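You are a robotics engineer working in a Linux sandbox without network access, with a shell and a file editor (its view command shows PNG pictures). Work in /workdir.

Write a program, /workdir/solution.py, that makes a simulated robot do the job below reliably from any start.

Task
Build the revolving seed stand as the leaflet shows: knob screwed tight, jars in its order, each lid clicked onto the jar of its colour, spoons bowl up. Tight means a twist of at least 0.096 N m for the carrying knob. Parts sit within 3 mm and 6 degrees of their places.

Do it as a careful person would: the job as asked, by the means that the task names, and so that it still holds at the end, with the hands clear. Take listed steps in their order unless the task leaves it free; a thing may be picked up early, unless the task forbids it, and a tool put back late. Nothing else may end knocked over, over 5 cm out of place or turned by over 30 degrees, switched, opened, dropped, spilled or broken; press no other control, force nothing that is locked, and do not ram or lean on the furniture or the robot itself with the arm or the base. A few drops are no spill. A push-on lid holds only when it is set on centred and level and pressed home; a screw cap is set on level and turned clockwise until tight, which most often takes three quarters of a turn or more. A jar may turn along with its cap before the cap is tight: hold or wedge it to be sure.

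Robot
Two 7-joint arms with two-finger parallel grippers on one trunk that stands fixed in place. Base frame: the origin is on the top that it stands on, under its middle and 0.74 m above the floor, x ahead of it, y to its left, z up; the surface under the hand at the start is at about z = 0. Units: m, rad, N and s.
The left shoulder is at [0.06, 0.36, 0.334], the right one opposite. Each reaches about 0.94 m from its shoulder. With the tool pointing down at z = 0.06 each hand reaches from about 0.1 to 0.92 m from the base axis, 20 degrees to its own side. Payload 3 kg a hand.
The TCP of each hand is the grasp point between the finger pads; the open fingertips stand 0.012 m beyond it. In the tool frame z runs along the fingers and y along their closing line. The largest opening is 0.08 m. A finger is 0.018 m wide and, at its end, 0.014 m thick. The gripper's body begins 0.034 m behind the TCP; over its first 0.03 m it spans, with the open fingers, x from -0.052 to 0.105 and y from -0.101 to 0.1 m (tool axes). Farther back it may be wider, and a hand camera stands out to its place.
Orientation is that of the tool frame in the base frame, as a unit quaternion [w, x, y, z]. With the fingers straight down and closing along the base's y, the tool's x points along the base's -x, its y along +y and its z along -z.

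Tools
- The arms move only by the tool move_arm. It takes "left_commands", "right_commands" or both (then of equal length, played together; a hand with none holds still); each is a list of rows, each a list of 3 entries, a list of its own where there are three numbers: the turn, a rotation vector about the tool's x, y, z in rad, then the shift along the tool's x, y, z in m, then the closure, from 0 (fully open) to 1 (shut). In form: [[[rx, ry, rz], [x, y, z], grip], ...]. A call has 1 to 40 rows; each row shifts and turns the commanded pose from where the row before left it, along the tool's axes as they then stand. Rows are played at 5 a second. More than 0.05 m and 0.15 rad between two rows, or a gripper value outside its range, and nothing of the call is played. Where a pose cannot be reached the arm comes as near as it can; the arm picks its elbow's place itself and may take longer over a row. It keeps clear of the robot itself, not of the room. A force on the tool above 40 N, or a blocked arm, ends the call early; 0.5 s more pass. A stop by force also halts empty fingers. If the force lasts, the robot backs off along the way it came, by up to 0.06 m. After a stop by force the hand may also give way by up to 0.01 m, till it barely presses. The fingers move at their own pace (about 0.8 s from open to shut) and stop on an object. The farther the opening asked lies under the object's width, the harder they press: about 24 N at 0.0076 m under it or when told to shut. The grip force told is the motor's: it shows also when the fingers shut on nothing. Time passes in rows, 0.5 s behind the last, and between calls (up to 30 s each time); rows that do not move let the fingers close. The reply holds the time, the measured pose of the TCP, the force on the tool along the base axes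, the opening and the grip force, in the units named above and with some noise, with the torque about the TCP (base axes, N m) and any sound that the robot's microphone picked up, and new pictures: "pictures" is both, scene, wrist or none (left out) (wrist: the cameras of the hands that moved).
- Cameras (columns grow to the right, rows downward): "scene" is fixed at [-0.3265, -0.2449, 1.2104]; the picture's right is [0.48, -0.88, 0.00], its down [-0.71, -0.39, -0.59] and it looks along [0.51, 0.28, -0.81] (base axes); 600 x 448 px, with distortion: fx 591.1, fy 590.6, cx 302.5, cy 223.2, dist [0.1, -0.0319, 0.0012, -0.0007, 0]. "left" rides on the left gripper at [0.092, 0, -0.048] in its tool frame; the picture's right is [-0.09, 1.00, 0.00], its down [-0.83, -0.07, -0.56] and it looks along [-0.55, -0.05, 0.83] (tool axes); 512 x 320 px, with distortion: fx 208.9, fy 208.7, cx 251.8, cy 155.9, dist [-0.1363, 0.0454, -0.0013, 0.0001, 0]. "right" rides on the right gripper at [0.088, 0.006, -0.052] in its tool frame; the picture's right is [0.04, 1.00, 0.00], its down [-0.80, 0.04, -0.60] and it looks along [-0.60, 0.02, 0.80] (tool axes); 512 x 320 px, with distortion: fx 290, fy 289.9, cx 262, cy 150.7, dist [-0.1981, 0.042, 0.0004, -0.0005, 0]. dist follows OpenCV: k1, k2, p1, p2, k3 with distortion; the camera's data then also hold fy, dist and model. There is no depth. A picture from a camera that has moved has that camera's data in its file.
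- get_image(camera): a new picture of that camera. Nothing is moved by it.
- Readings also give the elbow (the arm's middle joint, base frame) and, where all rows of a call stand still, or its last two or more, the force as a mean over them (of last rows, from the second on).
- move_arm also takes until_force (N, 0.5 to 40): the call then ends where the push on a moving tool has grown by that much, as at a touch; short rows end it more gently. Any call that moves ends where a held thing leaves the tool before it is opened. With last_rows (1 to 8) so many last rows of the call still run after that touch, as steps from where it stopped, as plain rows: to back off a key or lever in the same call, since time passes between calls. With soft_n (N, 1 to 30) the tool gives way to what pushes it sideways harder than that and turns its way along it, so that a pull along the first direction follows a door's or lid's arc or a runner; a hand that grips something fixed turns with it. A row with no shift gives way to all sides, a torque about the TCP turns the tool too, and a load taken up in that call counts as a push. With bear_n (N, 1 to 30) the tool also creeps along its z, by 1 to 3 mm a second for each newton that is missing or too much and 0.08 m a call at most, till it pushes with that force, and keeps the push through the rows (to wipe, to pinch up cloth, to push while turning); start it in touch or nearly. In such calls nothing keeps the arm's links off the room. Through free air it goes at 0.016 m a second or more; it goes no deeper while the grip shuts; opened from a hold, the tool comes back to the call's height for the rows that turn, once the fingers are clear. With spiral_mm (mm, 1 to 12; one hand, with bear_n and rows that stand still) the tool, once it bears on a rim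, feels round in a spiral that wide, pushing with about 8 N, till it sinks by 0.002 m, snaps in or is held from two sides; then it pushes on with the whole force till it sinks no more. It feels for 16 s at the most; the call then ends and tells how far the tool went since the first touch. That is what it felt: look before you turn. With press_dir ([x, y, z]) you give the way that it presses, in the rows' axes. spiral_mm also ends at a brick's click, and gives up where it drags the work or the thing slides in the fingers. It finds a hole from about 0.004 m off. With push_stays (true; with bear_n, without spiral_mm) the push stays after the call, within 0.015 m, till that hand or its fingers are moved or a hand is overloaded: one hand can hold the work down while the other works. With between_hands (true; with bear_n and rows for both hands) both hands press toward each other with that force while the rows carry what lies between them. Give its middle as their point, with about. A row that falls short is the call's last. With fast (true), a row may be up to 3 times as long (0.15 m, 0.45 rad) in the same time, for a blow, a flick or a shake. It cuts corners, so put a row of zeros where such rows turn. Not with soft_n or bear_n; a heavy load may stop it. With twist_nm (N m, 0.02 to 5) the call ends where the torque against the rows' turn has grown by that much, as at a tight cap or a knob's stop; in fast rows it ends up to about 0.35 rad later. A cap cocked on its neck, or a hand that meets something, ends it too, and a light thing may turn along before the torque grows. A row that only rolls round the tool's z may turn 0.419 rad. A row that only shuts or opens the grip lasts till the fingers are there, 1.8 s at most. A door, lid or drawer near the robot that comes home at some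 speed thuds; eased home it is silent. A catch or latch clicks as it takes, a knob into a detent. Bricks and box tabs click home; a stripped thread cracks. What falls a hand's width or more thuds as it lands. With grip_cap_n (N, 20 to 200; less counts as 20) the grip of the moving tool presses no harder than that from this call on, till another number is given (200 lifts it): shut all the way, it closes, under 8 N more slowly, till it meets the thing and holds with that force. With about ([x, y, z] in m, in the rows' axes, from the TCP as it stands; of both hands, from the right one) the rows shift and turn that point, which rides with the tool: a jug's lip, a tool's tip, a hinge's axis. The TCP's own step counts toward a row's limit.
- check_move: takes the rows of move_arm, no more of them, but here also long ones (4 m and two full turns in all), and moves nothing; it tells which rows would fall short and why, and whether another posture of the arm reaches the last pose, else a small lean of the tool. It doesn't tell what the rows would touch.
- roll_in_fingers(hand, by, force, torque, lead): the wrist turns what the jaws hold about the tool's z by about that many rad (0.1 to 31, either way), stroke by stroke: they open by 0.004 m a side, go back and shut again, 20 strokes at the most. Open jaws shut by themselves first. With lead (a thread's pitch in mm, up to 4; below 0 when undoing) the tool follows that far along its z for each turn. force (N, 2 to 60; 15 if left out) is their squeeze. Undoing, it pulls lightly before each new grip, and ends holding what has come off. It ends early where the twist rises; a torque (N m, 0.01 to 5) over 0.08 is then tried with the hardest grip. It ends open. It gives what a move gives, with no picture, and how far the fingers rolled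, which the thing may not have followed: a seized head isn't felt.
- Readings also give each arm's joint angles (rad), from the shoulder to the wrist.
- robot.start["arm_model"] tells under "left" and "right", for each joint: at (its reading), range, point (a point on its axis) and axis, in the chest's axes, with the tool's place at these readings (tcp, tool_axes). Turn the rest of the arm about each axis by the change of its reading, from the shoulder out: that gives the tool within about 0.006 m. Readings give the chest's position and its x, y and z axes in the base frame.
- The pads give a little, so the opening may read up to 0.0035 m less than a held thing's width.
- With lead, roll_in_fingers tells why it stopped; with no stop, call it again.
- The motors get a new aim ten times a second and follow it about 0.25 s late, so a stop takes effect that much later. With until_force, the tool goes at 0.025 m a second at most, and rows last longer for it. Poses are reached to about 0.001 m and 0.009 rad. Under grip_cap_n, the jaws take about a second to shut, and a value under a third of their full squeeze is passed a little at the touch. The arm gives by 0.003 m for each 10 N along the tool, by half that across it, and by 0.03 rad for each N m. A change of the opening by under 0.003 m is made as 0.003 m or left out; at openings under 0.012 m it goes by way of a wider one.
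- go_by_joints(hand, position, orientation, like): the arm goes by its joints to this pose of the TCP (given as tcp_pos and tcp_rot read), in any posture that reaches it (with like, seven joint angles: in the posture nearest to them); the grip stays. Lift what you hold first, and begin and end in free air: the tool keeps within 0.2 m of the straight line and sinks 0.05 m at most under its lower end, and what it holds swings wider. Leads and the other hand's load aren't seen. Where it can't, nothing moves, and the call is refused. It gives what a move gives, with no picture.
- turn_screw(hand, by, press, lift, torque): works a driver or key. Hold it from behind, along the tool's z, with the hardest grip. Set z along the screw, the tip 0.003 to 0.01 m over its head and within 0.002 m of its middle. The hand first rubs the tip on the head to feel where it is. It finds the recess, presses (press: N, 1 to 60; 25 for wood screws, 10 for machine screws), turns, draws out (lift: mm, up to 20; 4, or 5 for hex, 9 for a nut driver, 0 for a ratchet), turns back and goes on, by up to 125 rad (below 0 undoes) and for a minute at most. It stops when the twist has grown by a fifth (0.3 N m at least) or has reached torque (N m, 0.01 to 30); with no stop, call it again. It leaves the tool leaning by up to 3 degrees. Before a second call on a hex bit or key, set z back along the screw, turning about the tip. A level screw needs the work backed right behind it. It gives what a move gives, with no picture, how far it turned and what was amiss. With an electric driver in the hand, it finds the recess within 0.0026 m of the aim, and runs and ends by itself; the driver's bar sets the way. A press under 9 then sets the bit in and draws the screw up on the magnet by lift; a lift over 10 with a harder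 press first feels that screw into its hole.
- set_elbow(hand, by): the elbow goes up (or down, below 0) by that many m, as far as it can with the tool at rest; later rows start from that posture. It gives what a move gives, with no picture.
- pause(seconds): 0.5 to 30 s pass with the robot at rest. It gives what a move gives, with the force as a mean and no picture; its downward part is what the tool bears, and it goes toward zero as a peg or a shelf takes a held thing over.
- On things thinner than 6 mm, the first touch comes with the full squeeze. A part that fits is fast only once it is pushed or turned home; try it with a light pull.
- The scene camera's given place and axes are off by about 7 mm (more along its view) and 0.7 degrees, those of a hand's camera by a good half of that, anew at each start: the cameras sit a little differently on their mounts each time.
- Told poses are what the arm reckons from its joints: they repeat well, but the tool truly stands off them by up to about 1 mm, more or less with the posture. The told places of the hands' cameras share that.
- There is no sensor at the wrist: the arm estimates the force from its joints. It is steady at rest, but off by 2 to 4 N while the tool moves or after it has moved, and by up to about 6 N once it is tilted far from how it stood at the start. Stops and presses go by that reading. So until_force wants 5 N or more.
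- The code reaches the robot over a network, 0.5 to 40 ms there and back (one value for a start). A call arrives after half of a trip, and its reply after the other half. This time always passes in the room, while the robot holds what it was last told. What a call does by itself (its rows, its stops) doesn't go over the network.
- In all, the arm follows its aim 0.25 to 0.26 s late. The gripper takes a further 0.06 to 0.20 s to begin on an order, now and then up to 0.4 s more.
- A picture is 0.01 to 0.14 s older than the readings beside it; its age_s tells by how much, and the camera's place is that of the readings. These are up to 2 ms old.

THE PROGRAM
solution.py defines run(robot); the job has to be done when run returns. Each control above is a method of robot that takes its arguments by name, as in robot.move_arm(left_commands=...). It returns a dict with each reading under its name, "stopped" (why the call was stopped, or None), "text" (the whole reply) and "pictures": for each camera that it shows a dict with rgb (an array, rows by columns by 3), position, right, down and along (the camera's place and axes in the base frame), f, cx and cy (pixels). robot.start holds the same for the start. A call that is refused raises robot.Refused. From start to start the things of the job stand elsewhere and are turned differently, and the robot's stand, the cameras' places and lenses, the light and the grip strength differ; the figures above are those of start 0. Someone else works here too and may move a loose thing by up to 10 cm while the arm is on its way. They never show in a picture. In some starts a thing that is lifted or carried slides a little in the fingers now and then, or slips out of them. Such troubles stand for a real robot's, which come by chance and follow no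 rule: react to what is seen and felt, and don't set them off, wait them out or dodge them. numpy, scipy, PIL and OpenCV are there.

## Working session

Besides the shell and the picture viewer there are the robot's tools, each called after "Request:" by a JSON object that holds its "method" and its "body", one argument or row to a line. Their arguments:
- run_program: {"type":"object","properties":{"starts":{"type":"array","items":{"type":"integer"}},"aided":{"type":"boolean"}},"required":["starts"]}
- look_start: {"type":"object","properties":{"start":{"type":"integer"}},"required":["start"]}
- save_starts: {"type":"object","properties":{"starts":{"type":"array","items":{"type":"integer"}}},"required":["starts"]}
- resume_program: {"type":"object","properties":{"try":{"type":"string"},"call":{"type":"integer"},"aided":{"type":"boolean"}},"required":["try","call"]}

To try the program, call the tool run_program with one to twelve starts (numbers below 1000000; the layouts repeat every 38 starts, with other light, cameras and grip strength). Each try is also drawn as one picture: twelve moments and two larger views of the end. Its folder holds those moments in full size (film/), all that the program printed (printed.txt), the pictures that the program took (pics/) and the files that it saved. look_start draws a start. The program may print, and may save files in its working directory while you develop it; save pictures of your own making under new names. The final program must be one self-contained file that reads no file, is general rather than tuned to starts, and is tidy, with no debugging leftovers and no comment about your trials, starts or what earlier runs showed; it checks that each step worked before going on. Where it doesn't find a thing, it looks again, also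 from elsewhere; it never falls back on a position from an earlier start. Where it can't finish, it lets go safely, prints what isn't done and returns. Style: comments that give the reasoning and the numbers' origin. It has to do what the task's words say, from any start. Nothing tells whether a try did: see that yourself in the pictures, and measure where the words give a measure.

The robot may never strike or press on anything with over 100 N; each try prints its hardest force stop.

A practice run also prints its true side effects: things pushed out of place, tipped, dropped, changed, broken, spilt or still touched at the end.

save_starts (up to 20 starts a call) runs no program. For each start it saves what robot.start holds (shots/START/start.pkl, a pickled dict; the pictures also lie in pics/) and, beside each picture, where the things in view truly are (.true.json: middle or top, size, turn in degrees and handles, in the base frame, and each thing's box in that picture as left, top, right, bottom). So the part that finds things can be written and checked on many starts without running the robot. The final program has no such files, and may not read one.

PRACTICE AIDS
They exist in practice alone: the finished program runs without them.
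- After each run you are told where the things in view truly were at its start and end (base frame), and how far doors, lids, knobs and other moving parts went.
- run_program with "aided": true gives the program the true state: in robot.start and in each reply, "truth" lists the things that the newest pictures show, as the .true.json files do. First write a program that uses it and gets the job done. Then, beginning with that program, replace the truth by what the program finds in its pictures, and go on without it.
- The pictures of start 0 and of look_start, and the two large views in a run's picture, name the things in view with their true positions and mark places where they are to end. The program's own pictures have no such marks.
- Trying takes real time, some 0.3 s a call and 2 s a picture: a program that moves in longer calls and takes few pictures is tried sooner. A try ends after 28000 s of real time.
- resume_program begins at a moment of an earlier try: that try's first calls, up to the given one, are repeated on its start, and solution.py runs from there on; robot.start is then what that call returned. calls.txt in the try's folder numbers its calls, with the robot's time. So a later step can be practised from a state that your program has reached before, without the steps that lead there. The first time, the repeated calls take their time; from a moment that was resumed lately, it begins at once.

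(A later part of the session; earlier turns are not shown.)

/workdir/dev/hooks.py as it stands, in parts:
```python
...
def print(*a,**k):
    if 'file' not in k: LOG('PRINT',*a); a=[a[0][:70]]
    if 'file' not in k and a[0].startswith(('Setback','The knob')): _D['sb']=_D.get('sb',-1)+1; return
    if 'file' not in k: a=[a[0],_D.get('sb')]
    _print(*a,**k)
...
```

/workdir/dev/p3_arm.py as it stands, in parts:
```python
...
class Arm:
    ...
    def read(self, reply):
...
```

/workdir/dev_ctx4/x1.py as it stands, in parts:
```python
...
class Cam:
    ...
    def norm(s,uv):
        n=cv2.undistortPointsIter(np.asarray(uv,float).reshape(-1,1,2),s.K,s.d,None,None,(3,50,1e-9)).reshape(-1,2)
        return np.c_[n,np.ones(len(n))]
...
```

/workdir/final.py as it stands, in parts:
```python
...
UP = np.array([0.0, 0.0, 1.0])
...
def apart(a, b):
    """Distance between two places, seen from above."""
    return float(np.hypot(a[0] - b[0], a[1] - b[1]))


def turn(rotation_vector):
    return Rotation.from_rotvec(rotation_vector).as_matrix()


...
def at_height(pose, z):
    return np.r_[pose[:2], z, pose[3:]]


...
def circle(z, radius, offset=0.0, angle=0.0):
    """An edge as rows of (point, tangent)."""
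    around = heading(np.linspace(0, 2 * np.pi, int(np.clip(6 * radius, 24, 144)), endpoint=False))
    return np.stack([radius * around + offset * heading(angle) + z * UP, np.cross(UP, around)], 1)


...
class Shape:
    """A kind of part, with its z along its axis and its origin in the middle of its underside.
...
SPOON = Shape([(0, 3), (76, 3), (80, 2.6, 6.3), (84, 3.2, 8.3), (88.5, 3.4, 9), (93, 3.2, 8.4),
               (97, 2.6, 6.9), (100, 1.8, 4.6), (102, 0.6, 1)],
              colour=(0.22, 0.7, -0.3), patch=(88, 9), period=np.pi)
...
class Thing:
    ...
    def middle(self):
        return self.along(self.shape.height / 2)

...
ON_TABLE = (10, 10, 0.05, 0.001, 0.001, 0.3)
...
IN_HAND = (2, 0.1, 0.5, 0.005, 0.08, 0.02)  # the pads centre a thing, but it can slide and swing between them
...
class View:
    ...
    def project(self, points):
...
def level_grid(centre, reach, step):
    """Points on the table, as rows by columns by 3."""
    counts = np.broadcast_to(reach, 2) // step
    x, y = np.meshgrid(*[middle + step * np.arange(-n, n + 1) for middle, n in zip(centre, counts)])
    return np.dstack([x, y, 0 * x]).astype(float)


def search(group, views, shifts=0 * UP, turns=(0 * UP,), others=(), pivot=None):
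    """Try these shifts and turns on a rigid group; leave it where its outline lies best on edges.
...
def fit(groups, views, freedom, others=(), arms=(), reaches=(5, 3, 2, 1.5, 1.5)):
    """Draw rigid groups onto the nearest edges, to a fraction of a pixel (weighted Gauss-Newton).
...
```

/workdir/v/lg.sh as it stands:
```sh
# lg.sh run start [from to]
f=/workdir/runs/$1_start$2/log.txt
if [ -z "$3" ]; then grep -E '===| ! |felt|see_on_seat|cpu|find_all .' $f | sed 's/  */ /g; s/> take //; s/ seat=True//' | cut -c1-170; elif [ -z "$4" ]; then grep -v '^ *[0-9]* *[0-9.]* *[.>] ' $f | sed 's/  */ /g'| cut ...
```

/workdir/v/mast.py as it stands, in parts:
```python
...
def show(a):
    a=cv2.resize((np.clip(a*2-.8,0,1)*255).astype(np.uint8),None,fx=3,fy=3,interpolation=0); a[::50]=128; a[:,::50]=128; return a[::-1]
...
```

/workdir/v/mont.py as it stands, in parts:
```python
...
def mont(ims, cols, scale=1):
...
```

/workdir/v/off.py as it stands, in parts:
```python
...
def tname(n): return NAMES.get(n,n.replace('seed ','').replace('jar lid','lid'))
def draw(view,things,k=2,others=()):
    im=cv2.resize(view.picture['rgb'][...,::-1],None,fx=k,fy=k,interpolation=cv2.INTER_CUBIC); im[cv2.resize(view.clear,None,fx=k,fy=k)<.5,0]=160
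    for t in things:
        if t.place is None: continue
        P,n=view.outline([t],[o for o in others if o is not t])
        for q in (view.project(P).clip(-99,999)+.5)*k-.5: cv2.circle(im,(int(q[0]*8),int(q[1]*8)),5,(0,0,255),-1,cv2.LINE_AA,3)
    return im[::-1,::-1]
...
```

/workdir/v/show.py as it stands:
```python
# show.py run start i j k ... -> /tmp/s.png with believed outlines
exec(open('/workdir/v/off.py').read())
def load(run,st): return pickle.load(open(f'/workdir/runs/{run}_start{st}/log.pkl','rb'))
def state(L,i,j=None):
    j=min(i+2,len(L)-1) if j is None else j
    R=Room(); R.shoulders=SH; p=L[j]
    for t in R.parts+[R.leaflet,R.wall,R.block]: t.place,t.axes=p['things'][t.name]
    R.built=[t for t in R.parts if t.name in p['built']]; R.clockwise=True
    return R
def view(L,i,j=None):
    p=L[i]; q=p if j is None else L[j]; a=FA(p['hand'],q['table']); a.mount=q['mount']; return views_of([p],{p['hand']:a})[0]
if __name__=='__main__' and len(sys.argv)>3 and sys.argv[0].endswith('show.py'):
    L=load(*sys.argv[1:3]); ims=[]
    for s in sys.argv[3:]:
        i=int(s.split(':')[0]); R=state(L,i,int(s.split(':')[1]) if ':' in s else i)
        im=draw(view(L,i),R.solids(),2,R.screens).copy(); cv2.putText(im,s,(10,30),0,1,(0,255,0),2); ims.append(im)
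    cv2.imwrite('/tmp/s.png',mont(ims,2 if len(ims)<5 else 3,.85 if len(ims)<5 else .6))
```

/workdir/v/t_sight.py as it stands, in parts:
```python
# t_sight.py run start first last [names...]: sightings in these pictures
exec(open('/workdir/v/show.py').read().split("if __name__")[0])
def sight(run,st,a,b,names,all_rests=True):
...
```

```bash
cd /workdir && cat > v/t_load.py <<'E'
exec(open('/workdir/v/show.py').read().split("if __name__")[0])
import glob,collections
def cases():
    if os.path.exists('/tmp/loads.pkl'): return pickle.load(open('/tmp/loads.pkl','rb'))
    C=[]
    for f in sorted(glob.glob('/workdir/runs/02[789]*/log.pkl')+glob.glob('/workdir/runs/0[3-9]*/log.pkl')):
        L=pickle.load(open(f,'rb'))
        for i,p in enumerate(L):
            if p['load'] and not L[i-1]['load'] and np.any(p['mount']) and p['truth']: C.append((f[14:-8],i,p))
    pickle.dump(C,open('/tmp/loads.pkl','wb')); return C
def variant(part,arm,views,others,axes,free,reaches):
    t=replace(part); fit([[Thing('g',Shape(),arm.tcp,axes),t]],views,free,others,reaches=reaches); return t
if __name__=='__main__':
  D=collections.defaultdict(list)
  V=[(IN_HAND,(9,6,4,3,2,1.5)),((2,.1,.5,.005,.005,.02),(5,3,2,1.5)),((1,.1,.2,.002,.002,.02),(5,3,2,1.5)),((.1,.05,.05,.001,.001,.02),(5,3,2,1.5)),((.1,.05,.05,.001,.001,.02),(9,6,4,3,2,1.5)),((.03,.02,.02,.0005,.0005,.02),(9,6,4,3,2,1.5))]
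  for r,i,p in cases():
    R=state([p],0,0); v=view([p],0); part=[t for t in R.parts if t.name==p['load']][0]; arm=v.arm
    T=[t for t in p['truth'] if tname(t['name'])==(part.name if part.shape is not SPOON else 'spoon')]
    if not T or not part.upright: continue
    u=min(T,key=lambda u:apart(np.array(u['centre'])*1000,part.middle)); c=np.array(u['centre'])*1000
    if u['tilt']>1 or apart(c,part.middle)>20: continue
    y=arm.axes[:,1]; axes=turn(np.arctan2(-y[0],y[1])*UP); others=[t for t in R.screens if t is not part]
    ts=[part]+[variant(part,arm,[v],others,axes,*a) for a in V]
    D[part.name.split()[-1] if part.shape is not SPOON else 'spoon'].append([[*((t.place-c)@axes)[:2],t.middle[2]+arm.table-c[2],np.degrees(t.tilt),search([replace(t)],[v],others=others)] for t in ts])
  for k,A in D.items():
    A=np.array(A); print(k,len(A),' rms x y z tilt score | max x y z tilt| min score')
    for j in range(A.shape[1]): print('   ',j,np.sqrt((A[:,j]**2).mean(0)).round(1),abs(A[:,j,:4]).max(0).round(1),A[:,j,4].min().round(2))
E
OMP_NUM_THREADS=1 python3 v/t_load.py
```

```text
jar 31  rms x y z tilt score | max x y z tilt| min score
    0 [1.9 0.5 0.9 0.2 0.5] [8.1 1.3 4.  1. ] -0.03
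    1 [1.7 0.4 1.1 1.8 0.6] [7.1 0.9 3.2 8.5] 0.1
    2 [1.9 0.5 1.  0.3 0.6] [7.2 1.3 3.5 1. ] -0.0
    3 [2.  0.5 0.9 0.2 0.6] [7.4 1.3 3.9 1. ] 0.0
    4 [2.  0.5 0.9 0.2 0.6] [8.  1.3 4.  1. ] -0.03
    5 [2.  0.5 0.9 0.2 0.6] [8.  1.3 4.  1. ] -0.03
    6 [1.9 0.5 0.9 0.2 0.5] [8.1 1.3 4.  1. ] -0.03
bearing 13  rms x y z tilt score | max x y z tilt| min score
    0 [0.9 0.4 0.5 0.1 0.6] [1.9 0.7 0.8 0.3] 0.46
    1 [1.2 0.4 0.6 2.3 0.6] [2.4 0.9 1.7 5.8] 0.53
    2 [1.  0.4 0.8 0.2 0.6] [2.1 0.9 2.  0.3] 0.51
    3 [1.  0.4 0.5 0.1 0.6] [2.2 0.8 1.  0.3] 0.5
    4 [1.  0.4 0.5 0.1 0.6] [2.1 0.7 0.8 0.3] 0.47
    5 [1.  0.4 0.5 0.1 0.6] [2.1 0.7 0.8 0.3] 0.46
    6 [0.9 0.4 0.5 0.1 0.6] [1.9 0.7 0.8 0.3] 0.46
dish 11  rms x y z tilt score | max x y z tilt| min score
    0 [1.7 0.4 1.  0.2 0.6] [3.5 0.9 2.6 0.2] 0.28
    1 [1.5 0.5 0.6 0.6 0.7] [2.7 0.8 0.9 1.1] 0.7
    2 [1.6 0.5 0.6 0.3 0.7] [2.8 0.8 1.  0.6] 0.7
    3 [1.6 0.5 0.6 0.2 0.7] [2.9 0.8 1.4 0.4] 0.54
    4 [1.6 0.4 0.9 0.2 0.6] [3.1 1.  2.5 0.3] 0.29
    5 [1.6 0.4 0.9 0.2 0.6] [3.  1.  2.5 0.3] 0.34
    6 [1.7 0.4 1.  0.2 0.6] [3.5 0.9 2.5 0.2] 0.28
sleeve 14  rms x y z tilt score | max x y z tilt| min score
    0 [0.7 0.3 0.5 0.2 0.6] [1.3 0.6 0.8 0.3] 0.33
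    1 [0.7 0.3 0.5 1.7 0.6] [1.4 0.6 0.8 4.2] 0.47
    2 [0.8 0.3 0.6 0.2 0.6] [1.8 0.6 1.1 0.4] 0.42
    3 [0.6 0.3 0.5 0.2 0.6] [1.  0.6 0.8 0.3] 0.34
    4 [0.7 0.3 0.5 0.2 0.6] [1.2 0.6 0.8 0.3] 0.33
    5 [0.7 0.3 0.5 0.2 0.6] [1.2 0.6 0.8 0.3] 0.33
    6 [0.7 0.3 0.5 0.2 0.6] [1.2 0.6 0.8 0.3] 0.33
plate 11  rms x y z tilt score | max x y z tilt| min score
    0 [1.  0.3 0.8 0.1 0.5] [2.1 0.7 1.2 0.3] 0.17
    1 [0.8 0.4 1.9 0.7 0.6] [2.1 0.7 2.6 1.5] 0.29
    2 [0.8 0.4 1.9 0.4 0.6] [2.1 0.7 2.7 0.6] 0.19
    3 [0.8 0.4 1.7 0.2 0.6] [2.2 0.7 2.2 0.4] 0.18
    4 [1.  0.4 0.9 0.1 0.5] [2.3 0.8 1.2 0.2] 0.18
    5 [1.  0.4 0.9 0.1 0.5] [2.3 0.8 1.2 0.2] 0.19
    6 [1.  0.3 0.8 0.1 0.5] [2.1 0.8 1.2 0.2] 0.19
knob 12  rms x y z tilt score | max x y z tilt| min score
    0 [0.8 0.3 0.4 0.2 0.6] [1.4 0.6 0.8 0.4] 0.43
    1 [1.3 0.6 0.6 0.5 0.7] [1.9 1.  1.1 0.9] 0.53
    2 [1.3 0.6 0.6 0.4 0.7] [1.9 1.  1.2 0.9] 0.53
    3 [1.2 0.5 0.3 0.2 0.6] [2.  0.8 0.9 0.4] 0.53
    4 [0.8 0.4 0.4 0.2 0.6] [1.4 0.7 0.7 0.4] 0.46
    5 [0.8 0.4 0.4 0.2 0.6] [1.4 0.7 0.7 0.4] 0.46
    6 [0.8 0.3 0.4 0.2 0.6] [1.4 0.6 0.8 0.4] 0.44
lid 28  rms x y z tilt score | max x y z tilt| min score
    0 [0.9 0.5 0.5 0.1 0.5] [2.8 1.1 1.3 0.3] 0.22
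    1 [1.  0.5 0.6 1.4 0.6] [2.8 1.1 1.2 3.5] 0.38
    2 [1.1 0.5 0.9 0.2 0.6] [3.7 1.1 1.6 0.4] 0.38
    3 [1.  0.4 0.6 0.1 0.6] [3.4 1.1 1.3 0.3] 0.37
    4 [0.9 0.5 0.5 0.1 0.5] [2.8 1.1 1.3 0.3] 0.22
    5 [0.9 0.5 0.5 0.1 0.5] [2.8 1.1 1.3 0.3] 0.22
    6 [0.9 0.5 0.5 0.1 0.5] [2.8 1.1 1.3 0.3] 0.22
spoon 17  rms x y z tilt score | max x y z tilt| min score
    0 [0.7 0.6 0.4 0.6 0.6] [1.8 1.2 0.8 1.2] 0.46
    1 [1.6 0.6 0.4 1.2 0.6] [3.2 1.1 0.8 2.3] 0.54
    2 [1.4 0.6 0.4 0.7 0.6] [2.3 1.1 0.8 1.3] 0.52
    3 [1.1 0.6 0.4 0.6 0.6] [2.1 1.  0.8 1.2] 0.51
    4 [0.7 0.6 0.4 0.6 0.6] [1.8 1.1 0.8 1.2] 0.47
    5 [0.7 0.6 0.4 0.6 0.6] [1.8 1.1 0.8 1.2] 0.47
    6 [0.7 0.6 0.4 0.6 0.6] [1.8 1.2 0.8 1.2] 0.46
foot 2  rms x y z tilt score | max x y z tilt| min score
    0 [0.2 0.3 0.1 0.2 0.5] [0.2 0.3 0.2 0.3] 0.47
    1 [0.5 0.4 0.2 0.3 0.5] [0.6 0.4 0.3 0.4] 0.47
    2 [0.4 0.4 0.2 0.3 0.5] [0.6 0.4 0.3 0.4] 0.47
    3 [0.4 0.3 0.2 0.3 0.5] [0.6 0.4 0.2 0.3] 0.48
    4 [0.2 0.3 0.1 0.2 0.5] [0.3 0.4 0.2 0.3] 0.48
    5 [0.2 0.3 0.1 0.2 0.5] [0.3 0.4 0.2 0.3] 0.48
    6 [0.2 0.3 0.1 0.2 0.5] [0.2 0.3 0.2 0.3] 0.47
```

```bash
cd /workdir && sh v/lg.sh 034 32 1511 1519 | cut -c1-170; sh v/lg.sh 034 3 860 870 | cut -c1-170 | tail -8;  python3 v/show.py 034 32 107 107:108 110 111; python3 - <<'E'
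import pickle
L=pickle.load(open('runs/034_start32/log.pkl','rb'))
for i in (106,107,108,109,110):
    print(i,L[i]['tcp'].round(1),[(t['centre'],t['tilt'],t['yaw']) for t in L[i]['truth'] if t['name']=='pink seed jar'])
E
```

```text
1511 1064.1 > take === pink jar left [280. 187.4 57. -0.3 0.4] -> [340.3 47.7 86.3 -2.1 0.4] seat=True
1513 1071.9 . l 22 [280.9 187.2 110.3] F [ 0. -1. 0.] M -0.22 w 58.5 0.2 
1514 1071.9 . pic 106
1514 1071.9 < see_part 0.35 pink jar[287.6 184.1 -0. ]t0.0 err[ 5.6 -0.9 0.4]T0
1515 1072.7 . l 1 [288.1 184.1 102.1] F [-0. -1. -0.] M -0.17 w 58.5 0.0 
1516 1075.5 . l 11 {uf7} [287.7 184. 50. ] F [1. 0. 1.] M 0.0 w 58.5 0.0 
1517 1076.6 . l 1 [287.7 184.1 50. ] F [0. 0. 1.] M 0.0 w 40.5 24.9 
1518 1078.3 . l 6 [288.1 183.9 85.7] F [ 0. -0. -1.] M -0.18 w 40.5 25.1 
1518 1078.3 > see_load [-20.04 0. 52.95] [ 0.36 -0. -0.93]
1519 1078.3 . pic 107
1519 1078.3 < see_load 0.46 [-29.56 0.14 53.5 ] [ 0.58 -0. -0.81] pink jar[296.5 181.7 31.8]t14.9 err[ 6.8 -1.2 -4.9]T0
 864 888.1 . pic 86
 866 889.3 . r 3 [363.3 183.2 205.7] F [ 0. 0. -2.] M 0.11 w 39.3 33.8 
 866 889.3 < see_stand 0.58 foot[345.9 222.6 1.2]t0.1 err[ 0.9 -0.3 1.2]T0 plate yaw -67.3 t0.0 [-0.12 0.39 59.03]
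 868 891.9 . r 2 [363.1 183.2 205.8] F [ 0. -0. -2.] M 0.11 w 39.3 33.6 
 869 895.7 . r 16 {uf7} [363.1 183. 130.8] F [ 0. 1. -0.] M 0.14 w 39.3 34.6 
 869 895.7 > see_load [-19.02 -0.08 52.55] [ 0.35 0. -0.94]
 870 895.7 . pic 87
 870 895.7 < see_load 0.67 [-16.38 0.28 55.25] [ 0.31 -0. -0.95] green jar[361.2 186.4 73.8]t2.4 err[-1.2 2.3 3.3]T0
106 [280.9 187.2 110.3] [([0.282, 0.185, 0.024], 0, 27.0)]
107 [288.1 183.9  85.7] [([0.282, 0.185, 0.06], 0, 27.0)]
108 [382.6  21.9 200.9] [([0.386, 0.027, 0.175], 0, -79.0)]
109 [298.1  74.3 200.3] [([0.301, 0.079, 0.174], 0, -79.0)]
110 [336.8  42.5 129. ] [([0.343, 0.052, 0.105], 13, -78.0)]
```

View /tmp/s.png

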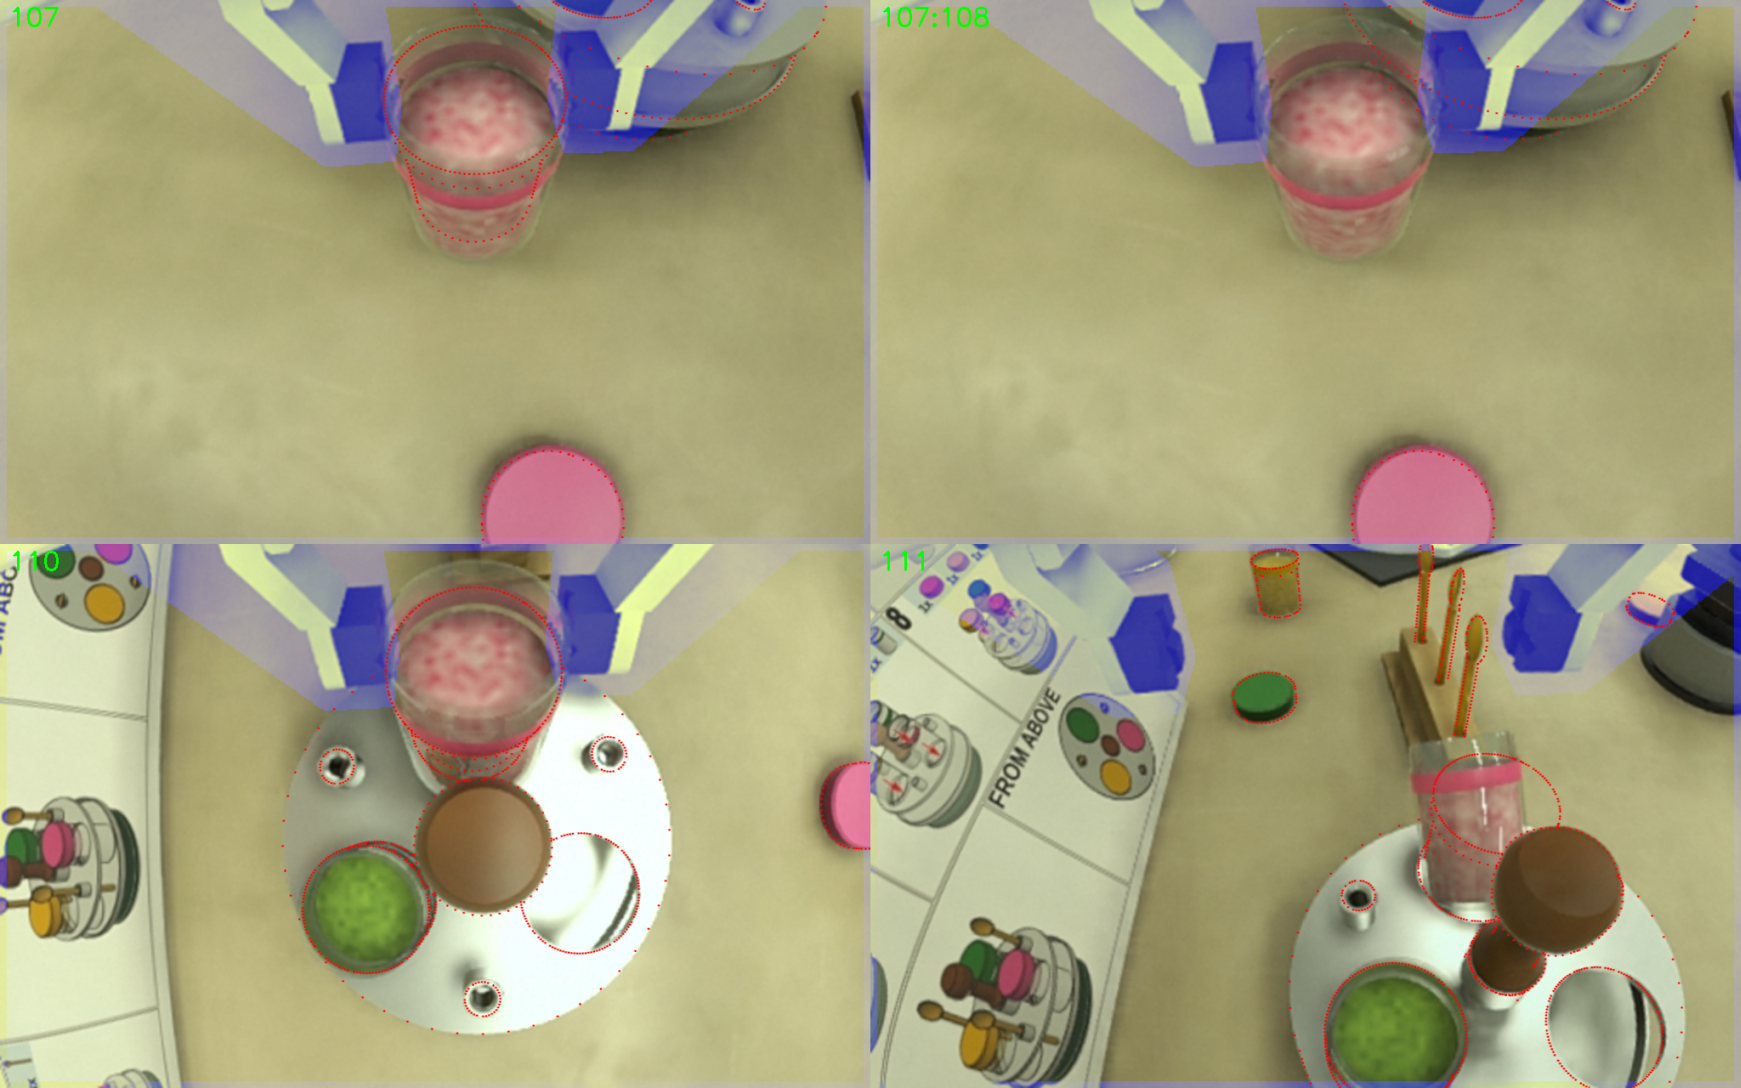

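```bash
cd /workdir && cat > v/t_part.py <<'E'
exec(open('/workdir/v/show.py').read().split("if __name__")[0])
import glob,collections,re
def cases():
    if os.path.exists('/tmp/parts.pkl'): return pickle.load(open('/tmp/parts.pkl','rb'))
    C=[]
    for f in sorted(glob.glob('/workdir/runs/02[789]*/log.pkl')+glob.glob('/workdir/runs/0[3-9]*/log.pkl')):
        L=pickle.load(open(f,'rb')); pics=[]
        for l in open(f[:-3]+'txt'):
            if '===' in l: pics=[]; name=re.search(r'=== (.*?) (left|right)',l).group(1)
            if '. pic' in l: pics.append(int(l.split()[-1]))
            if '< see_part' in l and np.any(L[pics[0]]['mount']): C.append((f[14:-8],name,pics,[L[i] for i in pics]))
    pickle.dump(C,open('/tmp/parts.pkl','wb')); return C
def true_of(p,part):
    T=[t for t in p['truth'] or [] if tname(t['name'])==(part.name if part.shape is not SPOON else 'spoon')]
    return min((np.array(u['centre'])*1000 for u in T),key=lambda c:apart(c,part.middle)) if T else None
if __name__=='__main__':
    ims=[]
    for r,name,idx,L in [c for c in cases() if 'jar' in c[1] and c[0][:3]=='034'][::-1][:8]:
        R=state(L,0,0); part=[t for t in R.parts if t.name==name][0]; v=view(L,0); c=true_of(L[0],part); print(r,name,(part.place-c)[:2]); part.place=at_height(c,0)
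        q=v.project(part.middle[None])[0]; k=4; im=draw(v,[part],k)[::-1,::-1]; h=int(L[0]['f']*.24)*k
        ims.append(cv2.resize(cv2.getRectSubPix(np.ascontiguousarray(im),(2*h,2*h),tuple((q+.5)*k)),(400,400),interpolation=cv2.INTER_AREA)[::-1,::-1])
    cv2.imwrite('/tmp/s.png',mont(ims,4,1))
E
OMP_NUM_THREADS=1 python3 v/t_part.py
```

```text
034_start37 yellow jar [0.28 0.36]
034_start37 pink jar [0.37 0.53]
034_start37 green jar [-0.43  0.13]
034_start35 green jar [-0.19 -1.44]
034_start32 pink jar [-2.04  2.35]
034_start32 green jar [-0.65  1.46]
034_start3 yellow jar [ 0.72 -1.86]
034_start3 pink jar [ 1.79 -1.62]
```

View /tmp/s.png

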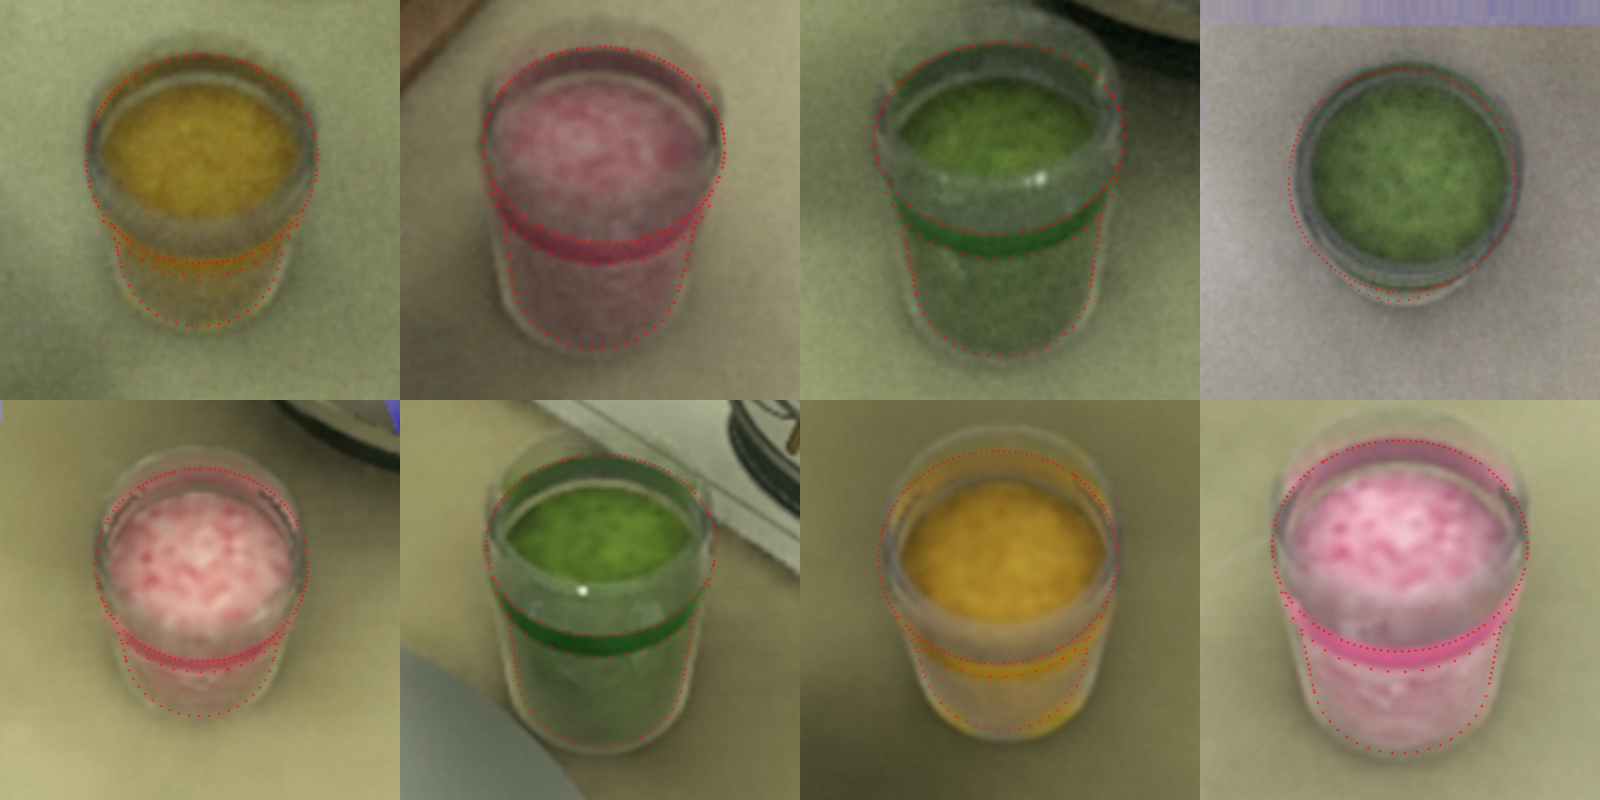

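```bash
cd /workdir && cat > /tmp/a.py <<'E'
exec(open('/workdir/v/t_part.py').read().split("if __name__==")[0])
class J(Shape):
    def holds(s,p): return Shape.holds(s,p)&(p[...,2]<s.top)
def mk(prof,marks,top):
    j=J(prof,[circle(*m) for m in marks],bulk=[(21,62)]); j.top=top; return j
P0=[(2.5, 19), (44, 19), (44.1, 20.9), (51.6, 21.1)]
P1=[(0.5,20.6),(51.6,21.1)]
V=[mk(P0,[(51.6,21.1)],99),mk(P0,[(51.6,21.1)],43),mk(P0,[(51.6,21.1),(62,19)],43),mk(P0,[(51.6,21.1),(62,20.7)],43),mk(P0,[(51.6,21.1),(44,21),(62,19)],43),
 mk(P1,[(51.6,21.1),(44,21)],43),mk(P1,[(51.6,21.1),(44,21),(62,19)],43),mk([(2.5,19),(42,19)],[(51.6,21.1),(44,21)],43),mk([(2.5,19),(42,19)],[(51.6,21.1),(44,21),(62,19)],43),mk([(2.5,19),(42,19)],[(51.6,21.1),(44,21),(62,19),(0.5,20.6)],43),mk([(2.5,19),(42,19)],[(51.6,21.1),(44,21),(62,18),(0.5,20.6)],43)]
O=[]
for r,name,idx,L in cases():
    if 'jar' not in name: continue
    R=state(L,0,0); part=[t for t in R.parts if t.name==name][0]; v=view(L,0); c=true_of(L[0],part)
    if c is None or not part.upright or part.place[2]>5: continue
    o=[]
    for sh in V:
        t=Thing('j',sh,at_height(c,0)); G=level_grid((0,0),10.5,1.5).reshape(-1,3); d=np.linalg.norm(G,axis=1)
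        a=replace(t); good=search([a],[v],G[d<2.5]); bad=search([replace(t)],[v],G[d>4.4]); fit([[a]],[v],ON_TABLE)
        o.append((good,good-bad,apart(a.place,c)))
    O.append(o)
O=np.array(O); print(len(O))
for j in range(len(V)): print(j,'score mean/min',O[:,j,0].mean().round(2),O[:,j,0].min().round(2),'margin',O[:,j,1].mean().round(2),np.sort(O[:,j,1])[:4],'err',O[:,j,2].mean().round(2),O[:,j,2].max().round(2))
E
OMP_NUM_THREADS=1 python3 /tmp/a.py
```

```text
30
0 score mean/min 0.5 0.32 margin 0.18 [0.01 0.04 0.06 0.1 ] err 0.72 1.68
1 score mean/min 0.48 0.31 margin 0.16 [0.   0.03 0.04 0.09] err 0.71 1.69
2 score mean/min 0.42 0.31 margin 0.1 [0.01 0.03 0.03 0.03] err 0.74 1.69
3 score mean/min 0.4 0.3 margin 0.1 [-0.    0.04  0.05  0.05] err 0.8 2.43
4 score mean/min 0.44 0.32 margin 0.15 [0.05 0.08 0.08 0.09] err 0.8 1.61
5 score mean/min 0.49 0.34 margin 0.16 [-0.02  0.03  0.04  0.08] err 0.76 1.76
6 score mean/min 0.44 0.33 margin 0.16 [0.08 0.08 0.09 0.1 ] err 0.74 1.59
7 score mean/min 0.47 0.33 margin 0.16 [0.   0.02 0.04 0.06] err 0.77 1.87
8 score mean/min 0.43 0.32 margin 0.15 [0.06 0.07 0.09 0.1 ] err 0.77 1.62
9 score mean/min 0.42 0.3 margin 0.15 [0.08 0.09 0.09 0.09] err 0.76 1.59
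10 score mean/min 0.43 0.31 margin 0.16 [0.07 0.08 0.08 0.08] err 0.78 1.95
```

```bash
cd /workdir && cp -r dev dev_ctx5 && cat dev/ed.py && sh v/lg.sh 034 37 86 96 | cut -c1-110 && python3 - <<'E'
import sys; sys.path.insert(0,'/workdir/dev')
from ed import *
import inspect
E
```

```text
def sub(f,a,b):
    f='/workdir/dev/'+f+'.py'; s=open(f).read(); assert s.count(a)==1,(s.count(a),a); open(f,'w').write(s.replace(a,b))
def span(f,a,b,new):
    """replace from a up to (not including) b"""
    f='/workdir/dev/'+f+'.py'; s=open(f).read(); assert s.count(a)==1,(s.count(a),a); i=s.index(a); j=s.index(b,i+1) if b else len(s); open(f,'w').write(s[:i]+new+s[j:])
 86 103.4 . pic 17
 86 103.4 < see_part 0.43 foot[486.6 129.3 -0. ]t0.1 err[0.6 0.3 0.2]T0
 87 104.1 . l 1 [485.6 129. 112.7] F [ 0. -0. -0.] M 0.16 w 25.9 0.0 
 88 106.9 . l 11 {uf7} [486.2 129. 61.3] F [-0. 0. 0.] M 0.18 w 25.9 0.1 
 89 107.8 . l 1 [486.2 129. 61.3] F [0. 0. 0.] M 0.08 w 8.0 26.2 
 90 109.5 . l 6 [485.4 129.7 96.3] F [ -1. -1. -12.] M 0.05 w 8.0 26.1 
 90 109.5 > see_load [-0.4 -0. 66.62] [-0. 0. -1.]
 91 109.5 . pic 18
 91 109.5 < see_load 0.49 [-0.78 0.05 66.48] [ 0. -0. -1.] foot[485.9 130.4 35.1]t0.2 err[-0.1 0.3 0.3]T0
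 93 110.7 . l 3 [435.3 105.2 95.8] F [ 0. -0. -11.] M 0.18 w 8.0 26.2 
 94 112.6 . l 7 {uf7} [435.5 104.8 65.9] F [ -1. -0. -11.] M 0.08 w 8.0 25.8 
 95 114.3 . l 7 {uf7} [435.4 104.8 61.4] F [ -1. -0. -10.] M 0.05 w 8.0 26.2 stopped in row 6 (left hand): tou
 96 115.4 . l 1 [435.5 104.8 61.4] F [-0. 0. 0.] M -0.05 w 25.9 0.1 
```

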